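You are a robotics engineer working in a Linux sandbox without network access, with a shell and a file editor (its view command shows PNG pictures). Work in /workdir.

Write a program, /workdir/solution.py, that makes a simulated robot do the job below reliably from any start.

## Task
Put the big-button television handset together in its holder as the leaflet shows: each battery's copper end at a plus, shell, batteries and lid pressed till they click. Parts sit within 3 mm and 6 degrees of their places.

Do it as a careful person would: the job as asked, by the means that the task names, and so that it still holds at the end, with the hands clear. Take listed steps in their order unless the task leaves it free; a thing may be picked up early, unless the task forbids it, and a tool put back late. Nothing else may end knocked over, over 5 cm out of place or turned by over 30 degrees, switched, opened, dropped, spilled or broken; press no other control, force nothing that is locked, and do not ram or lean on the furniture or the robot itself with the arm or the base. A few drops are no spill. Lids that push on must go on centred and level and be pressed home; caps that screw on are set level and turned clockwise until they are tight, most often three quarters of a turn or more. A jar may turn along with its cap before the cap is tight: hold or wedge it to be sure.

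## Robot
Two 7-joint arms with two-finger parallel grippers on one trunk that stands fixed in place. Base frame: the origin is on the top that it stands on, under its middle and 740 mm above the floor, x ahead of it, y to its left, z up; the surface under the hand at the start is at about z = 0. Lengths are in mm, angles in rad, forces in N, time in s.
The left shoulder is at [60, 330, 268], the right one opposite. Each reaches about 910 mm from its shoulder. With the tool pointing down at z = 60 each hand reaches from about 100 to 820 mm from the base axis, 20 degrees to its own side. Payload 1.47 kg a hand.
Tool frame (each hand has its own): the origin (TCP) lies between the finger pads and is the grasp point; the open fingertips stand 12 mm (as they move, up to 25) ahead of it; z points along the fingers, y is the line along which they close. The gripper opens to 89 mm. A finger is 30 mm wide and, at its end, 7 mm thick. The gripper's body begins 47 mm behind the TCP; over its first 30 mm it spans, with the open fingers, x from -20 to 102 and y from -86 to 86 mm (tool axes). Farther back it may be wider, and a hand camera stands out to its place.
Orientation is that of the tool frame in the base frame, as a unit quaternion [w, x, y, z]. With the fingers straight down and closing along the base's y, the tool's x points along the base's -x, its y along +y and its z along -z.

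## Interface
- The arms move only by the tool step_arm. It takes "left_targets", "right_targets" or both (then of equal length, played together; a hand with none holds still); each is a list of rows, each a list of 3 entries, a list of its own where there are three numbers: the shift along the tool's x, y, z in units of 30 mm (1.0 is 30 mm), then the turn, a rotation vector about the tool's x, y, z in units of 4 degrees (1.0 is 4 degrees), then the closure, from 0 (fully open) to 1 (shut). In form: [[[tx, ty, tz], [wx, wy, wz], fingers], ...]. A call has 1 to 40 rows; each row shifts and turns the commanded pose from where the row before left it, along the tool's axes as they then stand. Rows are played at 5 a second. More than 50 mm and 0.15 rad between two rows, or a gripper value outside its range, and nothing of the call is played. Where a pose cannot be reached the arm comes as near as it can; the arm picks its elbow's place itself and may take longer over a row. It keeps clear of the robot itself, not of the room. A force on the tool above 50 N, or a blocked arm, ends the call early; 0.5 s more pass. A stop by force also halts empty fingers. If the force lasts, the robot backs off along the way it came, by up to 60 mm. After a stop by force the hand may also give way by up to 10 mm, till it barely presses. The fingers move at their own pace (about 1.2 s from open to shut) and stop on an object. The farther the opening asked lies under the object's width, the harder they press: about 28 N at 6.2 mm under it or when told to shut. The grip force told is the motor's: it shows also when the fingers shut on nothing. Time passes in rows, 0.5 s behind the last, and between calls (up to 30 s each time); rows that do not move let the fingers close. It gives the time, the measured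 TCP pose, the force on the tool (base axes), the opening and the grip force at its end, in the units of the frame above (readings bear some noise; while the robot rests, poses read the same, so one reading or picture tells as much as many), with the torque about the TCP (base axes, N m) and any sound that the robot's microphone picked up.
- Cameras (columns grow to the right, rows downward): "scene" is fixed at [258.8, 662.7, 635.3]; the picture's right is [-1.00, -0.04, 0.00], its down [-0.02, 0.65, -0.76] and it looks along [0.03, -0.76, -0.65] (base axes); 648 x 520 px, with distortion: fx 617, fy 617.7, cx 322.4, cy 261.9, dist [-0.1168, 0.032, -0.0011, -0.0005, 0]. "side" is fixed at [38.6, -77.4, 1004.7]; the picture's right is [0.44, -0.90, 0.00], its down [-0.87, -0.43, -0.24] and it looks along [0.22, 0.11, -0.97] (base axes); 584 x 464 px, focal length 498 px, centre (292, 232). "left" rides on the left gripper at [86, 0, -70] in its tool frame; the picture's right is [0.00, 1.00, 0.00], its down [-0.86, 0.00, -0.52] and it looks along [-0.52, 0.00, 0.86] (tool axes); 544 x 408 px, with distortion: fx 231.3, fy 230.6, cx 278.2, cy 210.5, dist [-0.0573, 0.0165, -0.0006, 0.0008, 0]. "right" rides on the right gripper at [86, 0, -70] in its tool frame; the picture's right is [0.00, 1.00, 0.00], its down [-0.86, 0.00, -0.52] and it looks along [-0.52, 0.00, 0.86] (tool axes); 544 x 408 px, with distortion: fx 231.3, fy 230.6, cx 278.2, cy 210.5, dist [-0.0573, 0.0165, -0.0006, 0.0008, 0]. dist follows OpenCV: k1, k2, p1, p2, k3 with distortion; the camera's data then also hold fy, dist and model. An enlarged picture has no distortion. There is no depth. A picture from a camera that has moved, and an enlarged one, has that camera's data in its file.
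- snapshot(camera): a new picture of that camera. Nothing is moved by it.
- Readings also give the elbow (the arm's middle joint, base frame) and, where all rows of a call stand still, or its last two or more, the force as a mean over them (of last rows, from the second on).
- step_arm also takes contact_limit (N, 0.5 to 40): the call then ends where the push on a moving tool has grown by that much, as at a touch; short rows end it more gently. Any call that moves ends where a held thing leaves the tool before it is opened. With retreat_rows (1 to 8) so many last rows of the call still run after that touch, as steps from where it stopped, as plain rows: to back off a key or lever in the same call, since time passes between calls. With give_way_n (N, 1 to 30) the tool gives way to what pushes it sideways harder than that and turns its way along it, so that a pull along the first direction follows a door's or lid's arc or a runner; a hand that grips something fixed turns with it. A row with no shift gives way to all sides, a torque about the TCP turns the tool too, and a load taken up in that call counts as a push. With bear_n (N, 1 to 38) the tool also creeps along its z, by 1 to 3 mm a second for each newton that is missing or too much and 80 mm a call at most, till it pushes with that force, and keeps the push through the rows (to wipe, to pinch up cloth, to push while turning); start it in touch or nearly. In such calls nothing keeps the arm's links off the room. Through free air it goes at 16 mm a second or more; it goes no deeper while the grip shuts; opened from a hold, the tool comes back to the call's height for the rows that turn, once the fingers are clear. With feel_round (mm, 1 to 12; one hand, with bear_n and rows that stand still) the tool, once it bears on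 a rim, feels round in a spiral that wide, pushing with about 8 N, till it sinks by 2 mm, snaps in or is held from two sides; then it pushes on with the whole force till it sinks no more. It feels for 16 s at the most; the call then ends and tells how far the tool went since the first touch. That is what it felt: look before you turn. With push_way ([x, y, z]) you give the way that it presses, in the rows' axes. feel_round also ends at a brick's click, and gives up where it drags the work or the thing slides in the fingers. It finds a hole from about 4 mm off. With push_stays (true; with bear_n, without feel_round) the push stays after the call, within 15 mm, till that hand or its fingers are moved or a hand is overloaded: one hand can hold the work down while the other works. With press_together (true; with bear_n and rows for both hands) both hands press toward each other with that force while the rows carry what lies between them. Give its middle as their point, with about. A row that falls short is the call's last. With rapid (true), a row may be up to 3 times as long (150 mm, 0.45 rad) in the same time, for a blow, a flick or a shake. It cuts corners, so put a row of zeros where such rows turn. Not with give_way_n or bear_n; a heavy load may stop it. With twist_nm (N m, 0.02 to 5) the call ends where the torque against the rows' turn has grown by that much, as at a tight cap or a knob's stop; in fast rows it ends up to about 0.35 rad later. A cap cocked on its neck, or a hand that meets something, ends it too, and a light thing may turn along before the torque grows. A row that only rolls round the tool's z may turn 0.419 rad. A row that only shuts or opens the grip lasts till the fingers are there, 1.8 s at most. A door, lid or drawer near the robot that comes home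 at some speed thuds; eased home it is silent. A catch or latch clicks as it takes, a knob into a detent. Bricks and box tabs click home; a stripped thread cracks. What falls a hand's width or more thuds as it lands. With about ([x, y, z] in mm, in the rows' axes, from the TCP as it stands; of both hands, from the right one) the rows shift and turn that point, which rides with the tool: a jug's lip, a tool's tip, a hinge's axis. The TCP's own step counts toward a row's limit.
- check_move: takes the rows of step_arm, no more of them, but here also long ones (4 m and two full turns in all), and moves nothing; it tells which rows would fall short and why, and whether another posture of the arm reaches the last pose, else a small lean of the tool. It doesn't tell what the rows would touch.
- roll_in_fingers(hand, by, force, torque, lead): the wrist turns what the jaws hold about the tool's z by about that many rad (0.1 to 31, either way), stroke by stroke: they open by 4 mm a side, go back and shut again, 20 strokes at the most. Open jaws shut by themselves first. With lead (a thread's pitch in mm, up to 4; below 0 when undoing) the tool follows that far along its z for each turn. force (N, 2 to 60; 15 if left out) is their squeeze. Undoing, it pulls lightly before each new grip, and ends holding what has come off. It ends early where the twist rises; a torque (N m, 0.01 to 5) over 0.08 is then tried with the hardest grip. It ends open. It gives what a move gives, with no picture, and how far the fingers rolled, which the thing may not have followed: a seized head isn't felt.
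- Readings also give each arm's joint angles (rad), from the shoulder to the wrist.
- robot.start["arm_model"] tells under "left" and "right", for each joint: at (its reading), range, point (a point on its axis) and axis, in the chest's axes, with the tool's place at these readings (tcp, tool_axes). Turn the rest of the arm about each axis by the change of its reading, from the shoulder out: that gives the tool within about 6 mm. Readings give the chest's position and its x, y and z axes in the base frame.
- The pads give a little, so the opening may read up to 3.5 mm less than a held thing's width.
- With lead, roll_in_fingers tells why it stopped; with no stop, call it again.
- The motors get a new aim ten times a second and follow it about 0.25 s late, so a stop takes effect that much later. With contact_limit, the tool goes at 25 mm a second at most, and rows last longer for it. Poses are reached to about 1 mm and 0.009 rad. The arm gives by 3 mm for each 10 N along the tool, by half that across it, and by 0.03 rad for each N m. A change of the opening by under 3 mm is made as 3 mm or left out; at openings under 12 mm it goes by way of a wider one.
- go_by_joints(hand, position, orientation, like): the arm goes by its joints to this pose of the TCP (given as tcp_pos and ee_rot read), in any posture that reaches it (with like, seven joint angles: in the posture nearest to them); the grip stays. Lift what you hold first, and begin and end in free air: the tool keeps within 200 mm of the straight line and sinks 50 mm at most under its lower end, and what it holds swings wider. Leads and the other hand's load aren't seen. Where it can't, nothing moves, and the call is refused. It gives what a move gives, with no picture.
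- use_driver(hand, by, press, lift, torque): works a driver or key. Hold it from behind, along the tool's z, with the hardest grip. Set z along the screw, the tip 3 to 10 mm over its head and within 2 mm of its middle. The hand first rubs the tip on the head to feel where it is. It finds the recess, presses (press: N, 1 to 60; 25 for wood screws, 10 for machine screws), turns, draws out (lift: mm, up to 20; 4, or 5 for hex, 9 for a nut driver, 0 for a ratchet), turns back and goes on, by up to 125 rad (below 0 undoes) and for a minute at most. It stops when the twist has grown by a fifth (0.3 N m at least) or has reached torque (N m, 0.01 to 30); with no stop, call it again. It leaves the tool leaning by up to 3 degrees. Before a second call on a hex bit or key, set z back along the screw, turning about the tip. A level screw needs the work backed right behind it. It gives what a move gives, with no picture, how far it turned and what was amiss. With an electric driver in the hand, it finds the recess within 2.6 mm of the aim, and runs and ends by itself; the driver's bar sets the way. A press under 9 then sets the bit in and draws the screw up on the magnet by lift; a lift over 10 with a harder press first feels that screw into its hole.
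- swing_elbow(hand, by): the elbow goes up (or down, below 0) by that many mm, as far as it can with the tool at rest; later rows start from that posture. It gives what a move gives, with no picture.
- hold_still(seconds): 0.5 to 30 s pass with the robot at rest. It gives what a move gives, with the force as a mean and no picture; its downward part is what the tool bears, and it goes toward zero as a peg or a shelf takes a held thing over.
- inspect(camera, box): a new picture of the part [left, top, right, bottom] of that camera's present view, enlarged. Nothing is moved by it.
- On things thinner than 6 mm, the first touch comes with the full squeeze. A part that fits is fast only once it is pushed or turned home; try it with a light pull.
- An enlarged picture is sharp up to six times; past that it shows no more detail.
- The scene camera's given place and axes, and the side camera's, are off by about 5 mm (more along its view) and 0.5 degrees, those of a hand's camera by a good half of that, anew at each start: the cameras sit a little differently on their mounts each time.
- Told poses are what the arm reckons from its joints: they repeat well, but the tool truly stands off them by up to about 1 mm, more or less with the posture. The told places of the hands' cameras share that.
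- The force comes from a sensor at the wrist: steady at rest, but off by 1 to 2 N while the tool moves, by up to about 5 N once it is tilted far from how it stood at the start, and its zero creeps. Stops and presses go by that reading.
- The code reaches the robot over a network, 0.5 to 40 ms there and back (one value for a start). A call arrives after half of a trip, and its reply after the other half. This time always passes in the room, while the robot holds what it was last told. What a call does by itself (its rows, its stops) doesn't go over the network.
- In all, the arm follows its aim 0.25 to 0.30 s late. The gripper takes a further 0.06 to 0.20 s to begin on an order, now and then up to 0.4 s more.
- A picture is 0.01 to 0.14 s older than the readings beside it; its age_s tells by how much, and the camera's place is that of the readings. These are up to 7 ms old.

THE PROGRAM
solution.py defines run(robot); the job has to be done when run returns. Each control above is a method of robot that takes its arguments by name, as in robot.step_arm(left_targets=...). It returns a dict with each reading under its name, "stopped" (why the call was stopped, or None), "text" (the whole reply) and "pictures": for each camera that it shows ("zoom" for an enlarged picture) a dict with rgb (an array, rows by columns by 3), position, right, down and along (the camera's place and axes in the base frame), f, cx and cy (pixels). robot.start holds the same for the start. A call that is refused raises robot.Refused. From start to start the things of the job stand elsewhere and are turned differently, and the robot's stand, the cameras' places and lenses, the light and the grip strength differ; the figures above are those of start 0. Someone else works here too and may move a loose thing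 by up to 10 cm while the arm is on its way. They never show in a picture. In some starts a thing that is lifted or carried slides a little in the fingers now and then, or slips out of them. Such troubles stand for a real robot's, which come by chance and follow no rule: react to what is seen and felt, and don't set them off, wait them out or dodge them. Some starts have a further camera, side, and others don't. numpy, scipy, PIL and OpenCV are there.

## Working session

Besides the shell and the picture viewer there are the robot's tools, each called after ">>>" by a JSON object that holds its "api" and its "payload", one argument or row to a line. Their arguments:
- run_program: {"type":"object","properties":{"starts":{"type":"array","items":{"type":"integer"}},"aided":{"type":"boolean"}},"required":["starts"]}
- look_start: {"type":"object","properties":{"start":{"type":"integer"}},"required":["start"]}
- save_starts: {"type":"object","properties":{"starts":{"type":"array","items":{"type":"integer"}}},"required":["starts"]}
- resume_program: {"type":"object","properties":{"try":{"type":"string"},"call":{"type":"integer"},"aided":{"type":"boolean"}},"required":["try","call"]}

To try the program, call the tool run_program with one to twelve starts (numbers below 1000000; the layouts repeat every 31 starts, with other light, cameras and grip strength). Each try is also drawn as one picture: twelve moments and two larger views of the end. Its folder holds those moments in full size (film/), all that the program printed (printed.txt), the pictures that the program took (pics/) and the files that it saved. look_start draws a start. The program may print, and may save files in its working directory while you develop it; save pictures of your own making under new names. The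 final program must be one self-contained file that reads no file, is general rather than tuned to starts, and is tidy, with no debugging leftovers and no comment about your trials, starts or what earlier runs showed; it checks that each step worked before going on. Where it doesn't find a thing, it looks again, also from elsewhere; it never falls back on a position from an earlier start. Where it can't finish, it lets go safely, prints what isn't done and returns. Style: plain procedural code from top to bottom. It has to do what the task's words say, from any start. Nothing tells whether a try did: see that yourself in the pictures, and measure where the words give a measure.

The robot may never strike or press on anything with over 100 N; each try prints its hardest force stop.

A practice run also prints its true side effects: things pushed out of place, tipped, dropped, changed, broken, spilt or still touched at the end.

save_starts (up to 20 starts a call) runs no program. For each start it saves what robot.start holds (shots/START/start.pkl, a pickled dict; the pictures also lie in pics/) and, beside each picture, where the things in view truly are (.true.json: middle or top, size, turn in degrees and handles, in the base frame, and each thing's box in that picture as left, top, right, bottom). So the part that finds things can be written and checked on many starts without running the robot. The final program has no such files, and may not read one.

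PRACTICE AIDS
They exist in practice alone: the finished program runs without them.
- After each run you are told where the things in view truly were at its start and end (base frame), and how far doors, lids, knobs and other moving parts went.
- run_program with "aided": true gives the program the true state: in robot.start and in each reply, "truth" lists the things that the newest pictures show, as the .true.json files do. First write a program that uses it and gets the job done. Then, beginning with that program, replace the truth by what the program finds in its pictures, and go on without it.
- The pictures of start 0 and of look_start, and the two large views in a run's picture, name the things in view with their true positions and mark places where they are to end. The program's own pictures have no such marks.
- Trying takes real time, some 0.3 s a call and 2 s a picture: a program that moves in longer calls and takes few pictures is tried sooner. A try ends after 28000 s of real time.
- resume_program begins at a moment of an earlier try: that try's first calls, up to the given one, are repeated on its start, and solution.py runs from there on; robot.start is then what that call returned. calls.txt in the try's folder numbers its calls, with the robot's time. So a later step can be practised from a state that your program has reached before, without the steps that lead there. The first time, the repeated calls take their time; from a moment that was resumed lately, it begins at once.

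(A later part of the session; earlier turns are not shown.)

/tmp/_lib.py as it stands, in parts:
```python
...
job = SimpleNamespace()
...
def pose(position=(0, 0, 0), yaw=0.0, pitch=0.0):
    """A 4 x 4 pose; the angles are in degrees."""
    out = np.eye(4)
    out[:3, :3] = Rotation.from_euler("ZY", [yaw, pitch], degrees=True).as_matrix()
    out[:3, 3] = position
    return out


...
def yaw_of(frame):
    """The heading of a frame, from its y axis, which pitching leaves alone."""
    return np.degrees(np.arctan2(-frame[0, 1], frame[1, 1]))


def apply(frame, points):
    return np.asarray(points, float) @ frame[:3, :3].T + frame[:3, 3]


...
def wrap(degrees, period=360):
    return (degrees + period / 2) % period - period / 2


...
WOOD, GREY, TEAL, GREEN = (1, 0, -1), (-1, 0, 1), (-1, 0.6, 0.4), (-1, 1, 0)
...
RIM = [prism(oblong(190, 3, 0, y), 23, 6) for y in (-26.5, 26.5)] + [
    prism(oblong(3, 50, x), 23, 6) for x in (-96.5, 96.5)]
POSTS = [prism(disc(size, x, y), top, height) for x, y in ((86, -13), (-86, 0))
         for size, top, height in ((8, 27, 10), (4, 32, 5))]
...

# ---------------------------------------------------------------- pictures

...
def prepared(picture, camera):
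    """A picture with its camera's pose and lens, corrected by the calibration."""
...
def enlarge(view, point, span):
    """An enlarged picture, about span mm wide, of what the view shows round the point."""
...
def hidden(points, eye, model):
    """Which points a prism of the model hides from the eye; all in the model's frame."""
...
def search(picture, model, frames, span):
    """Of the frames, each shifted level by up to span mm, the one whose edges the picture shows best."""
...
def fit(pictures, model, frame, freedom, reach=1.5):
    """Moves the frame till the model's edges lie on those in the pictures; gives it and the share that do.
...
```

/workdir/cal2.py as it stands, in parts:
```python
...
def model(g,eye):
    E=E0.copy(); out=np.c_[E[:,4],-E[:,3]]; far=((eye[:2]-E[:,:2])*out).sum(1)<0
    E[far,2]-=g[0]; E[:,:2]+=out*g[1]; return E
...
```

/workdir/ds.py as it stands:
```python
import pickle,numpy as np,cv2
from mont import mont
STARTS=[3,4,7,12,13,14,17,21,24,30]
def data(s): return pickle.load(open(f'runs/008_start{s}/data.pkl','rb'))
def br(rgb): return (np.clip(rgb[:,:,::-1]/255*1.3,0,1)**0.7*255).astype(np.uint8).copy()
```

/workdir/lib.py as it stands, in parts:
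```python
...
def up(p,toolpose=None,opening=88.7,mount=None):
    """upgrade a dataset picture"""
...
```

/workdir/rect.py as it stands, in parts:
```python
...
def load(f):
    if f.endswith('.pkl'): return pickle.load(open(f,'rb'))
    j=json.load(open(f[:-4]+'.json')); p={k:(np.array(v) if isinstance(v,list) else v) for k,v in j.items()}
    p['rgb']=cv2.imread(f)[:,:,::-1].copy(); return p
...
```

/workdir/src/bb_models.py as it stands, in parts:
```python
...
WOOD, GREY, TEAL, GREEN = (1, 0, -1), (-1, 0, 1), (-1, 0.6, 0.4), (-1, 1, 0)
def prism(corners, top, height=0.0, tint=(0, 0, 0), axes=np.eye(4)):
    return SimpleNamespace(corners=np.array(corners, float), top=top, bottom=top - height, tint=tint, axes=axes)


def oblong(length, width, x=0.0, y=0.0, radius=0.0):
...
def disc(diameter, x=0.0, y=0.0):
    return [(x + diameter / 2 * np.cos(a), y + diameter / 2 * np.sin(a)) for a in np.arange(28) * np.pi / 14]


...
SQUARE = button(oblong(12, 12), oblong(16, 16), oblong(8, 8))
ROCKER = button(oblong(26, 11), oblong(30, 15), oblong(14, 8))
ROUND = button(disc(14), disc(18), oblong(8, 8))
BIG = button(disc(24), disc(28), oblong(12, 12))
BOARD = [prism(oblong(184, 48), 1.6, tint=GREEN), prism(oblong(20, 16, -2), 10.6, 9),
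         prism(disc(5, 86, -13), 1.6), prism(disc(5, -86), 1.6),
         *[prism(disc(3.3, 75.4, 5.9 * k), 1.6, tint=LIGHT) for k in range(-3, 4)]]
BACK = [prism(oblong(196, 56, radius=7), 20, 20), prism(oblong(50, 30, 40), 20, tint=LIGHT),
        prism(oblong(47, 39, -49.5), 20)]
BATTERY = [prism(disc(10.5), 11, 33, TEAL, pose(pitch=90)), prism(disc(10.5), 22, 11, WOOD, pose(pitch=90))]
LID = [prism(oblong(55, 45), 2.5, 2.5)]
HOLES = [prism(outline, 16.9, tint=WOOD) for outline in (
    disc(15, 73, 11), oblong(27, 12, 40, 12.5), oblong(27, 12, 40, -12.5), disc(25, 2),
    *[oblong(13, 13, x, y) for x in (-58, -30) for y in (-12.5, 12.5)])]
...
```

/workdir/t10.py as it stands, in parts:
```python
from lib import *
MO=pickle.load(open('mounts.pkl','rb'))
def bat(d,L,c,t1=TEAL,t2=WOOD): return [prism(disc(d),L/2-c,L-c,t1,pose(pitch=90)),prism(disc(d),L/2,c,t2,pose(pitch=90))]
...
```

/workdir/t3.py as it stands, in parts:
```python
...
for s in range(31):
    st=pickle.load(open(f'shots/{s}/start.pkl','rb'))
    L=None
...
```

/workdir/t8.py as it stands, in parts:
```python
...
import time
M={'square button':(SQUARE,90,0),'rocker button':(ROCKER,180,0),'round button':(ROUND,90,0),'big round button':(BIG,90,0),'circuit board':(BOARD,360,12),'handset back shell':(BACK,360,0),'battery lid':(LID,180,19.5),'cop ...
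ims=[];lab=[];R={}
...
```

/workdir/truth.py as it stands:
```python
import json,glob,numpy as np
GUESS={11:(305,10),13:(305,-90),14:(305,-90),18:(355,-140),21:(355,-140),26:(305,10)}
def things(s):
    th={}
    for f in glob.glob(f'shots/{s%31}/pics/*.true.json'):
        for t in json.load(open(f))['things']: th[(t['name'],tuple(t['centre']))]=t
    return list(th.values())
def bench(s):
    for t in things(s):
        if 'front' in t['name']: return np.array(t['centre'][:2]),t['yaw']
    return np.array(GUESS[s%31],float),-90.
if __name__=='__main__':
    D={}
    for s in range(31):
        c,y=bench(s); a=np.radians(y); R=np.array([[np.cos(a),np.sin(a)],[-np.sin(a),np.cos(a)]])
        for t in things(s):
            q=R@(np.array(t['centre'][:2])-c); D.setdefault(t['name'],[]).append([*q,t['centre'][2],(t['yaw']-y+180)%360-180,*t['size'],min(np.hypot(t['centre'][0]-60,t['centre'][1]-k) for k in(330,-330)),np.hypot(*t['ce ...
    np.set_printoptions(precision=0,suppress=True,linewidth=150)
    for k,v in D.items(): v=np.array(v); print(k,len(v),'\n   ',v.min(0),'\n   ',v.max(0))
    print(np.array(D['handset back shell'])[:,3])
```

View /workdir/v/a.png

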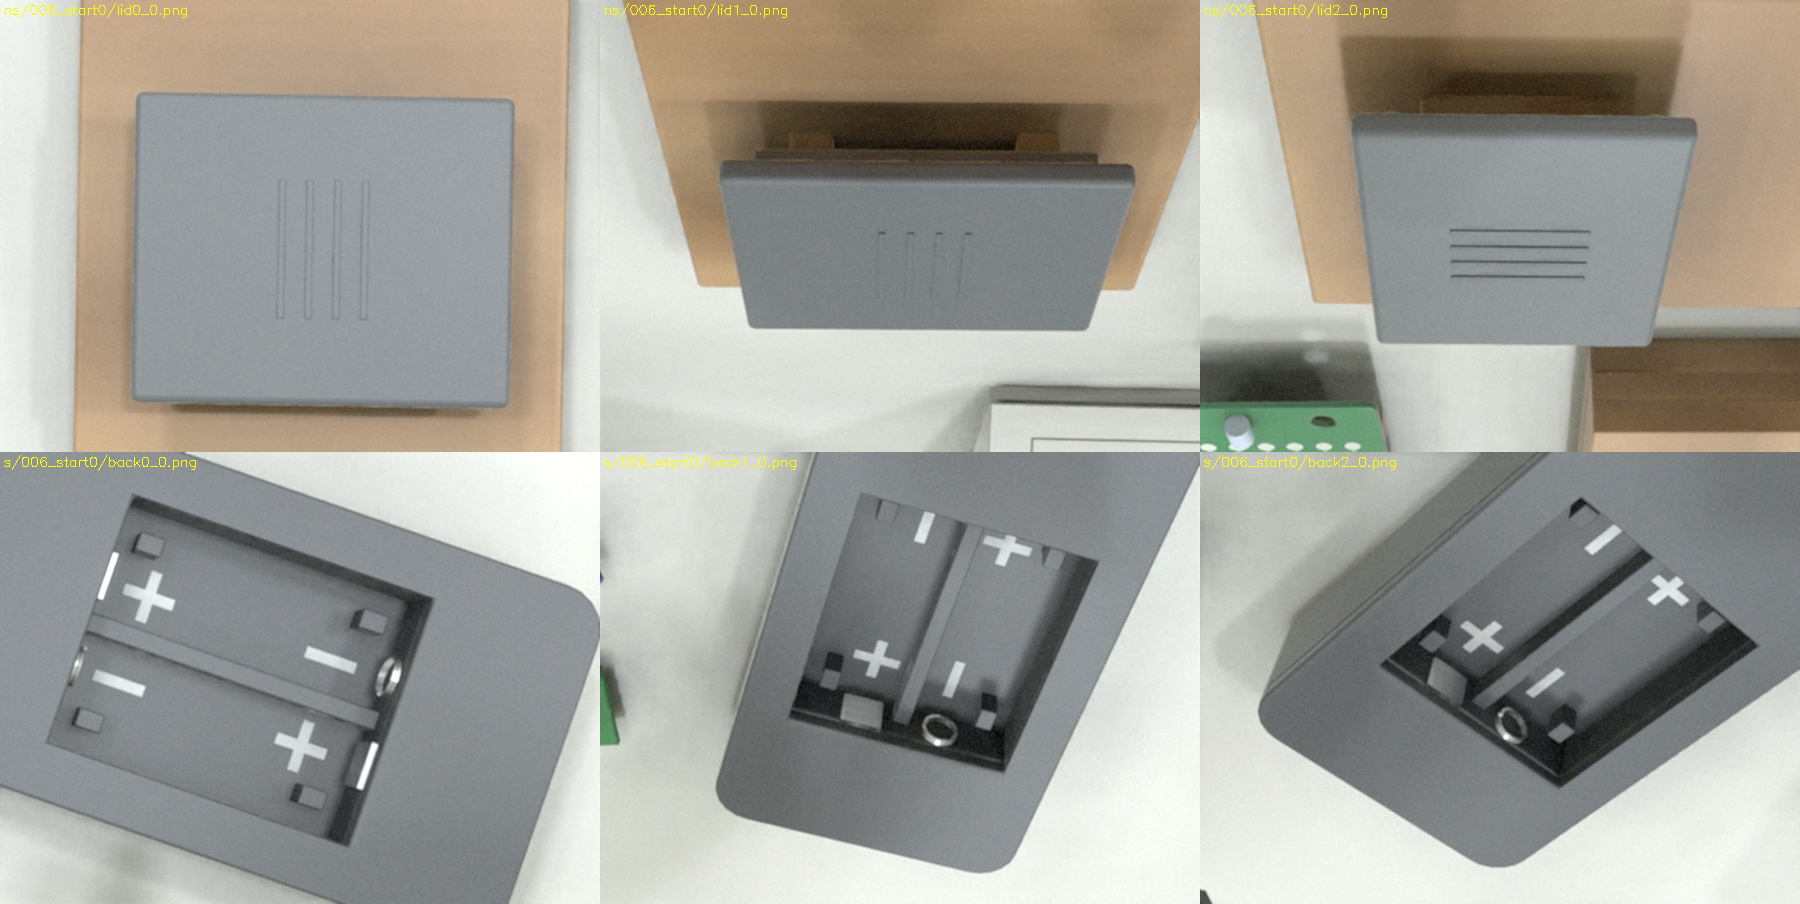

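```bash
cd /workdir && python - <<'EOF'
s=open('src/bb_models.py').read()
s=s.replace("BATTERY = [prism(disc(10.5), 11, 33, TEAL, pose(pitch=90)), prism(disc(10.5), 22, 11, WOOD, pose(pitch=90))]","BATTERY = [prism(disc(10.1), 11.5, 33.2, TEAL, pose(pitch=90)), prism(disc(10.1), 21.7, 10.2, WOOD, pose(pitch=90))]")
s=s.replace("LID = [prism(oblong(55, 45), 2.5, 2.5)]","LID = [prism(oblong(54.7, 44.7), 2.8, 2.6)]")
s+='''

def thing(name, model, hue, patch, seat=(0, 0, 0), rest=0.0, symmetry=360, widths=None, tips=0.0, spots=((0, 0),)):
    """hue and patch: the colour (None is grey) and the size that it shows from above; seat: its place in the
    handset; rest: its height when loose; widths: what the fingers close on, by the hand's turn against it;
    tips: how high on it the fingertips go; spots: where to look at it closely."""
    return SimpleNamespace(name=name, model=model, hue=hue, patch=np.array(patch), seat=pose(seat), rest=rest,
                           symmetry=symmetry, widths=widths, tips=tips, spots=spots, place=None, seated=False)


def handset_parts():
    """The parts in the leaflet's order."""
    stem = dict(symmetry=90, widths={0: 8, 90: 8}, tips=9.5)
    rocker = dict(symmetry=180, widths={0: 8, 90: 14}, tips=9.5)
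    cell = dict(rest=5.25, widths={0: 10.5}, tips=-3.2)
    return [
        thing("round button", ROUND, 1, (18, 18), (73, 11, 11), **stem),
        thing("first rocker", ROCKER, None, (30, 15), (40, 12.5, 11), **rocker),
        thing("second rocker", ROCKER, None, (30, 15), (40, -12.5, 11), **rocker),
        thing("big button", BIG, 265, (28, 28), (2, 0, 11), symmetry=90, widths={0: 12, 90: 12}, tips=9.5),
        thing("orange button", SQUARE, 23, (16, 16), (-30, 12.5, 11), **stem),
        thing("green button", SQUARE, 127, (16, 16), (-30, -12.5, 11), **stem),
        thing("yellow button", SQUARE, 47, (16, 16), (-58, 12.5, 11), **stem),
        thing("blue button", SQUARE, 222, (16, 16), (-58, -12.5, 11), **stem),
        thing("circuit board", BOARD, 140, (184, 48), (0, 0, 27), rest=12, widths={0: 16, 90: 20}, tips=3.5,
              spots=((-70, 0), (0, 0), (70, 0))),
        thing("back shell", BACK, None, (196, 56), (0, 0, 23), widths={0: 56}, tips=7, spots=((-55, 0), (50, 0))),
        thing("first battery", BATTERY, 178, (33, 10), (-49.5, -7.2, 37.25), **cell),
        thing("second battery", BATTERY, 178, (33, 10), (-49.5, 7.2, 37.25), **cell),
        thing("battery lid", LID, None, (55, 45), (-49.5, 0, 43), rest=19, symmetry=360, widths={0: 45, 90: 55},
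              tips=-2)]


SHELL = thing("front shell", HOLES, None, (196, 56), spots=((-45, 0), (45, 0)))
'''
open('src/bb_models.py','w').write(s)
EOF
cat > src/e_find.py <<'EOF'

# ---------------------------------------------------------------- finding things

def height_of(part):
    """The height in its own frame at which a part shows its colour."""
    return 0.0 if part.model is BATTERY else min(part.model[0].top + 2, 20)


def on_level(view, pixels, z):
    """The points at height z that the view shows at these pixels."""
    matrix = np.vstack([np.c_[np.diag(view.focal), view.centre], (0, 0, 1)])
    lens = np.zeros(5) if view.dist is None else np.array(view.dist, float)
    rays = cv2.undistortPoints(np.array(pixels, float).reshape(-1, 1, 2), matrix, lens)[:, 0]
    rays = np.c_[rays, np.ones(len(rays))] @ view.pose[:3, :3].T
    return view.pose[:3, 3] + rays * ((z - view.pose[2, 3]) / np.minimum(rays[:, 2:], -0.05))


def patches(view, part):
    """Frames of the patches in the view that have about the part's colour and size, the likeliest first."""
    white = np.median(view.smooth[:250].reshape(-1, 3), 0).astype(np.float32)
    hue, saturation, value = cv2.split(cv2.cvtColor(view.rgb / white, cv2.COLOR_RGB2HSV))
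    if part.hue is None:
        masks = [(saturation < 0.28) & (value < limit) for limit in (0.45, 0.55, 0.65, 0.75)]
    else:
        masks = [(abs(wrap(hue - part.hue)) < 13) & (saturation > limit) for limit in (0.2, 0.35, 0.6)]
    found = []
    for mask in masks:
        for contour in cv2.findContours(mask.astype(np.uint8), cv2.RETR_LIST, cv2.CHAIN_APPROX_SIMPLE)[0]:
            if cv2.contourArea(contour, True) < -6:
                outline = on_level(view, contour, part.rest + height_of(part))
                centre, size, angle = cv2.minAreaRect(outline[:, :2].astype(np.float32))
                misfit = abs((np.sort(size)[::-1] - part.patch) / (9 + 0.14 * part.patch)).max()
                if misfit < 1:
                    found.append((misfit, pose((*centre, part.rest), angle + 90 * (size[0] < size[1]))))
    frames = []
    for misfit, frame in sorted(found, key=lambda entry: entry[0]):
        if all(norm(frame[:3, 3] - other[:3, 3]) > 9 for other in frames):
            frames.append(frame)
    return frames


def identify(view, part, patch):
    """Fits the part to an enlarged picture of a patch; gives its frame and how well it fits."""
    picture = enlarge(view, apply(patch, (0, 0, height_of(part))), 1.2 * part.patch[0] + 40)
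    if part.model is BATTERY:
        frames = [patch @ pose(yaw=turn + skew) @ pose((5, 0, 0), 0, pitch)
                  for turn in (0, 180) for skew in (-12, -6, 0, 6, 12) for pitch in (-13, 0, 13)]
    elif part.symmetry == 360:
        frames = [patch @ pose(yaw=turn + skew) for turn in (0, 180) for skew in (-6, -4, -2, 0, 2, 4, 6)]
    else:
        frames = [patch @ pose(yaw=turn) for turn in range(0, part.symmetry, 10)]
    frame = search(picture, part.model, frames, 7 + 0.02 * part.patch[0])
    return fit([picture], part.model, frame, loose_freedom(part), 2.5)


def loose_freedom(part):
    if part.model is BATTERY:
        return 5, 5, 4, 0.01, 10, 10
    return 5, 5, 5 if part is SHELL else 0.5, 0.2, 0.2, 10
EOF
cat > t11.py <<'EOF'
from lib import *
import lib,sys
from truth import things,bench
# fake zoom: crop+upsample not possible -> only evaluate patches
for s in range(31):
    st=pickle.load(open(f'shots/{s}/start.pkl','rb')); job.now=st; c,y=bench(s); row=[]
    for cam,p in st['pictures'].items():
        v=prepared(p,cam); P=patches(v,SHELL); d=[norm(f[:2,3]-c) for f in P]
        k=int(np.argmin(d)) if d else -1
        row.append(f"{cam}:{len(P)}"+(f"[{k}:{d[k]:.0f},{wrap(yaw_of(P[k])-y,180):.0f}]" if d and d[k]<40 else ''))
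    print(s,*row)
MO=pickle.load(open('mounts.pkl','rb'))
key={'round button':'round button','first rocker':'rocker button','big button':'big round button','circuit board':'circuit board','back shell':'handset back shell','first battery':'copper-ended battery','battery lid':'battery lid'}
for s in STARTS:
    if s==21: continue
    T,B,out=data(s); row=[]
    V=[up(o[2],o[3],mount=MO[s][:2]) for o in out if o[0]=='survey'][:2]
    for part in handset_parts():
        if 'second' in part.name: continue
        tt=[np.array(t['centre'][:2]) for t in T if t['name']==key.get(part.name,'square button')]
        P=[f for v in V for f in patches(v,part)]
        d=np.array([[norm(f[:2,3]-c) for c in tt] for f in P]).reshape(len(P),len(tt))
        good=(d<12).any(0).sum(); row.append(f"{part.name.split()[-1 if 'button' not in part.name else 0]}:{good}/{(d>12).all(1).sum()}"+(f"({d[d<12].max():.0f})" if good else ''))
    print(s,*row)
EOF
python t11.py
```

```text
0 scene:6[0:4,0] right:3[0:3,-0] left:3[0:4,-0] side:2[0:9,0]
1 scene:9[0:11,-0] right:3[0:7,0] left:1 side:3[0:2,-0]
2 scene:6[0:5,0] right:3[0:5,-0] left:4[0:3,-1] side:8[0:5,0]
3 scene:5[0:10,1] right:3[0:4,-0] left:4[0:4,-0] side:9[0:4,0]
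4 scene:3[0:10,0] right:4[0:1,1] left:3[0:4,-1] side:3[0:6,-0]
5 scene:5[0:8,-1] right:2[0:2,0] left:4[0:4,-0] side:6[0:5,-0]
6 scene:5[0:5,-0] right:4[0:1,-0] left:0 side:11[0:2,-0]
7 scene:5[0:13,-0] right:3[0:0,0] left:4[0:3,0] side:2[0:14,0]
8 scene:5[0:8,0] right:3[0:4,-0] left:3[0:5,-0] side:8[0:11,0]
9 scene:5[0:11,-0] right:4[0:2,-1] left:1[0:3,0] side:3[0:3,-0]
10 scene:9[0:23,0] right:4[0:2,-0] left:4[0:6,0] side:7[0:7,-0]
11 scene:5[0:9,-0] right:2 left:3[0:5,-0] side:3[0:4,0]
12 scene:6[0:5,0] right:1[0:16,-13] left:1 side:5[0:8,-0]
13 scene:3[0:11,0] right:1 left:4[0:2,0] side:4[0:9,0]
14 scene:7[0:9,-0] right:5[4:10,-0] left:3[0:3,-0] side:5[0:4,-1]
15 scene:8[0:12,-0] right:5[0:1,1] left:0 side:4[0:2,-0]
16 scene:8[1:30,-0] right:3[0:2,-0] left:4[0:7,-0] side:3[0:2,-1]
17 scene:8[0:2,1] right:3[0:4,-1] left:3[0:15,0] side:12[0:2,0]
18 scene:3[0:11,0] right:5[1:6,-0] left:3[0:3,0] side:9[0:3,-0]
19 scene:3[0:7,1] right:4[0:1,0] left:3[0:5,-1] side:5[0:4,0]
20 scene:2[0:7,-0] right:2[0:3,-0] left:3[0:3,0] side:10[0:10,0]
21 scene:7[0:9,1] right:4[0:5,-0] left:4[0:2,-0] side:4[0:18,0]
22 scene:9[0:2,-0] right:4[0:4,-0] left:3[0:1,-0] side:13[0:3,-1]
23 scene:8[0:5,-0] right:3[0:3,0] left:2[0:3,-0] side:7[3:8,-0]
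24 scene:11[0:10,0] right:3[0:2,1] left:2 side:11[0:8,-0]
25 scene:4[0:8,0] right:4[0:4,0] left:5[0:8,0] side:5[0:4,-0]
26 scene:6[0:12,-0] right:4[3:10,1] left:4[0:4,0] side:4[0:8,-0]
27 scene:3[0:22,-0] right:3[0:4,-0] left:6[0:3,-0] side:5[0:19,-0]
28 scene:5[0:8,-0] right:4[0:4,-1] left:2[0:6,0] side:9[0:7,-0]
29 scene:4[0:10,0] right:4[0:2,0] left:1[0:3,0] side:7[0:2,0]
30 scene:4[0:8,-0] right:3[0:1,-0] left:4[0:2,0] side:3[0:2,-0]
3 round:1/5(0) rocker:2/42(4) big:1/0(2) orange:1/23(4) green:1/11(1) yellow:1/1(3) blue:1/2(2) board:1/0(4) shell:1/3(1) battery:1/3(11) lid:1/1(1)
4 round:1/5(4) rocker:2/39(5) big:1/0(3) orange:1/22(4) green:1/7(3) yellow:1/0(11) blue:1/1(3) board:1/0(4) shell:1/3(3) battery:2/2(7) lid:1/3(2)
7 round:1/3(2) rocker:2/49(6) big:1/0(3) orange:1/21(4) green:1/4(3) yellow:1/2(2) blue:1/2(1) board:1/0(5) shell:1/4(2) battery:1/2(9) lid:1/4(5)
12 round:1/1(2) rocker:2/46(5) big:1/0(6) orange:1/20(3) green:1/23(1) yellow:1/0(3) blue:1/3(2) board:1/0(4) shell:1/5(1) battery:2/0(11) lid:1/1(2)
13 round:1/5(4) rocker:2/48(4) big:1/0(1) orange:1/23(2) green:1/7(6) yellow:1/5(2) blue:1/3(3) board:1/0(4) shell:1/3(5) battery:2/3(10) lid:1/4(2)
14 round:1/1(1) rocker:2/56(2) big:1/0(2) orange:1/22(2) green:1/12(1) yellow:1/11(1) blue:1/1(2) board:1/0(4) shell:1/4(9) battery:1/2(8) lid:1/5(3)
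17 round:1/0(1) rocker:2/40(6) big:1/0(2) orange:1/20(1) green:1/5(1) yellow:1/2(3) blue:1/0(1) board:1/0(1) shell:1/3(7) battery:2/0(6) lid:1/5(3)
24 round:1/2(1) rocker:2/39(3) big:1/0(1) orange:1/22(3) green:1/3(1) yellow:1/6(2) blue:1/2(2) board:1/0(3) shell:1/4(1) battery:2/0(11) lid:1/1(2)
30 round:1/3(3) rocker:2/41(6) big:1/0(2) orange:1/20(3) green:1/14(1) yellow:1/2(2) blue:1/2(1) board:1/0(4) shell:1/3(1) battery:2/1(11) lid:1/3(3)
```

```bash
cd /workdir && python - <<'EOF'
s=open('src/bb_models.py').read()
for a,b in [('ROUND, 1,','ROUND, (1, 0.7),'),('BIG, 265,','BIG, (265, 0.55),'),('SQUARE, 23,','SQUARE, (23, 0.83),'),('SQUARE, 127,','SQUARE, (127, 0.45),'),('SQUARE, 47,','SQUARE, (47, 0.88),'),('SQUARE, 222,','SQUARE, (222, 0.65),'),('BOARD, 140,','BOARD, (140, 0.42),'),('BATTERY, 178,','BATTERY, (178, 0.42),'),('model, hue, patch','model, colour, patch'),('hue=hue','colour=colour'),('"""hue and patch: the colour (None is grey)','"""colour and patch: the hue and saturation (None is grey)')]:
    assert a in s; s=s.replace(a,b)
open('src/bb_models.py','w').write(s)
s=open('src/e_find.py').read()
s=s.replace('if part.hue is None','if part.colour is None').replace('''(abs(wrap(hue - part.hue)) < 13) & (saturation > limit) for limit in (0.2, 0.35, 0.6)]''','''(abs(wrap(hue - part.colour[0])) < 13) & (saturation > share * part.colour[1])
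                 for share in (0.5, 0.75)]''')
s=s.replace('''                if misfit < 1:
                    found.append((misfit, pose((*centre, part.rest), angle + 90 * (size[0] < size[1]))))
''','''                filled = cv2.contourArea(outline) / (size[0] * size[1] + 1)
                if misfit < 1 and filled > 0.55 and in_work_area(view, (*centre, part.rest)):
                    found.append((misfit - filled, pose((*centre, part.rest), angle + 90 * (size[0] < size[1]))))
''').replace('''                outline = on_level(view, contour, part.rest + height_of(part))
                centre, size, angle = cv2.minAreaRect(outline[:, :2].astype(np.float32))''','''                outline = on_level(view, contour, part.rest + height_of(part))[:, :2].astype(np.float32)
                centre, size, angle = cv2.minAreaRect(outline)''')
s=s.replace('''def patches(''','''def in_work_area(view, point):
    """Whether a point lies on the table before the leaflet and is not behind the fingers."""
    for model, frame in view.in_front:
        if hidden(apply(inv(frame), [point]), apply(inv(frame), view.pose[:3, 3]), model)[0]:
            return False
    if job.bench is None:
        return norm(point) < 1000
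    x, y, _ = apply(inv(job.bench), point)
    return -460 < x < 400 and -380 < y < (330 if x < -200 else 175)


def patches(''')
open('src/e_find.py','w').write(s)
s=open('t11.py').read()
s=s.replace("for s in range(31):","for s in range(31*(len(sys.argv)>1)):").replace("T,B,out=data(s); row=[]","T,B,out=data(s); row=[]; job.bench=B").replace("d<12","d<15").replace("d>12","d>15")
s=s.replace("P=[f for v in V for f in patches(v,part)]","PP=[(k,f) for v in V for k,f in enumerate(patches(v,part))]; P=[f for k,f in PP]").replace("{d[d<15].max():.0f}","{max(k for (k,f),e in zip(PP,d) if e.min()<15)}")
open('t11.py','w').write(s)
EOF
python t11.py
```

```text
3 round:1/0(0) rocker:2/0(1) big:1/0(0) orange:1/7(0) green:1/0(0) yellow:1/0(0) blue:1/0(0) board:1/0(0) shell:1/2(1) battery:2/1(1) lid:1/1(0)
4 round:1/0(0) rocker:2/3(0) big:1/0(0) orange:1/7(0) green:1/0(0) yellow:1/0(0) blue:1/0(0) board:1/0(0) shell:1/2(1) battery:2/0(1) lid:1/0(0)
7 round:1/0(0) rocker:2/1(1) big:1/0(0) orange:1/8(1) green:1/1(0) yellow:1/0(0) blue:1/0(0) board:1/0(0) shell:1/2(1) battery:2/1(1) lid:1/0(0)
12 round:1/0(0) rocker:2/5(0) big:1/0(0) orange:1/5(0) green:1/0(0) yellow:1/0(0) blue:1/0(0) board:1/0(0) shell:1/2(0) battery:2/0(1) lid:1/1(0)
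13 round:1/0(0) rocker:2/5(2) big:1/0(0) orange:1/5(0) green:1/1(0) yellow:1/0(0) blue:1/0(0) board:1/0(0) shell:1/2(1) battery:2/0(1) lid:1/1(0)
14 round:1/0(0) rocker:2/0(0) big:1/0(0) orange:1/7(0) green:1/0(0) yellow:1/0(0) blue:1/0(0) board:1/0(0) shell:1/2(1) battery:2/1(1) lid:1/1(0)
17 round:1/0(0) rocker:2/6(2) big:1/0(0) orange:1/2(0) green:1/0(0) yellow:1/0(0) blue:1/0(0) board:1/0(0) shell:1/2(1) battery:2/0(1) lid:1/0(0)
24 round:1/0(0) rocker:2/2(0) big:1/0(0) orange:1/8(0) green:1/0(0) yellow:1/0(0) blue:1/0(0) board:1/0(0) shell:1/2(0) battery:2/0(1) lid:1/0(0)
30 round:1/0(0) rocker:2/3(1) big:1/0(0) orange:1/5(0) green:1/0(0) yellow:1/0(0) blue:1/0(0) board:1/0(0) shell:1/2(0) battery:2/0(1) lid:1/0(0)
```

```bash
cd /workdir && cat > t12.py <<'EOF'
from lib import *
MO=pickle.load(open('mounts.pkl','rb'))
RIM2=[prism(oblong(190,50),23),prism(oblong(196,56,radius=4),23,tint=GREY)]
for name,M in (('rim+posts',RIM+POSTS),('posts',POSTS),('rim2',RIM2),('rim2+posts',RIM2+POSTS)):
  R=[]
  for s in STARTS:
    if s==21: continue
    T,B,out=data(s)
    for o in out:
        if o[0]!='cal': continue
        ps=[up(p,o[3],mount=MO[s][:2]) for p in o[2][1:]]
        f,a=fit(ps,HOLES,MO[s][2],(1,1,.5,.05,.05,.3),1.5)
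        g,b=fit(ps,M,MO[s][2]@pose((.4,-.4,0)),(1,1,.3,.05,.05,.3),1.2)
        e=inv(f)@g; R.append([a,b,*e[:3,3],yaw_of(e),*(inv(MO[s][2])@f)[:3,3]])
  print(name); print(np.percentile(R,[0,10,50,90,100],axis=0))
EOF
python t12.py
```

```text
rim+posts
[[ 0.57  0.85 -0.17 -0.07 -0.19 -0.06 -0.18 -0.28 -0.54]
 [ 0.83  0.86 -0.09 -0.06 -0.05 -0.04 -0.13 -0.15 -0.13]
 [ 0.96  0.9   0.01  0.03  0.24 -0.01 -0.03  0.02  0.05]
 [ 1.    0.95  0.31  0.08  0.62  0.    0.12  0.13  0.26]
 [ 1.    0.97  0.39  0.1   0.75  0.02  0.2   0.16  0.42]]
posts
[[ 0.57  0.   -0.16 -0.47 -0.34 -0.07 -0.18 -0.28 -0.54]
 [ 0.83  0.86 -0.1  -0.17 -0.19 -0.04 -0.13 -0.15 -0.13]
 [ 0.96  0.96  0.02 -0.03  0.17  0.01 -0.03  0.02  0.05]
 [ 1.    1.    0.43  0.03  0.59  0.08  0.12  0.13  0.26]
 [ 1.    1.    0.52  0.07  0.68  0.1   0.2   0.16  0.42]]
rim2
[[ 0.57  0.48 -0.27 -0.11 -0.2  -0.08 -0.18 -0.28 -0.54]
 [ 0.83  0.51 -0.09 -0.05 -0.07 -0.05 -0.13 -0.15 -0.13]
 [ 0.96  0.79  0.07  0.    0.23 -0.01 -0.03  0.02  0.05]
 [ 1.    0.95  0.47  0.05  0.52  0.02  0.12  0.13  0.26]
 [ 1.    0.99  0.54  0.11  0.73  0.08  0.2   0.16  0.42]]
rim2+posts
[[ 0.57  0.59 -0.17 -0.14 -0.2  -0.06 -0.18 -0.28 -0.54]
 [ 0.83  0.63 -0.09 -0.05 -0.08 -0.04 -0.13 -0.15 -0.13]
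 [ 0.96  0.89  0.01 -0.    0.26 -0.01 -0.03  0.02  0.05]
 [ 1.    0.94  0.29  0.04  0.62  0.03  0.12  0.13  0.26]
 [ 1.    0.96  0.44  0.06  0.74  0.08  0.2   0.16  0.42]]
```

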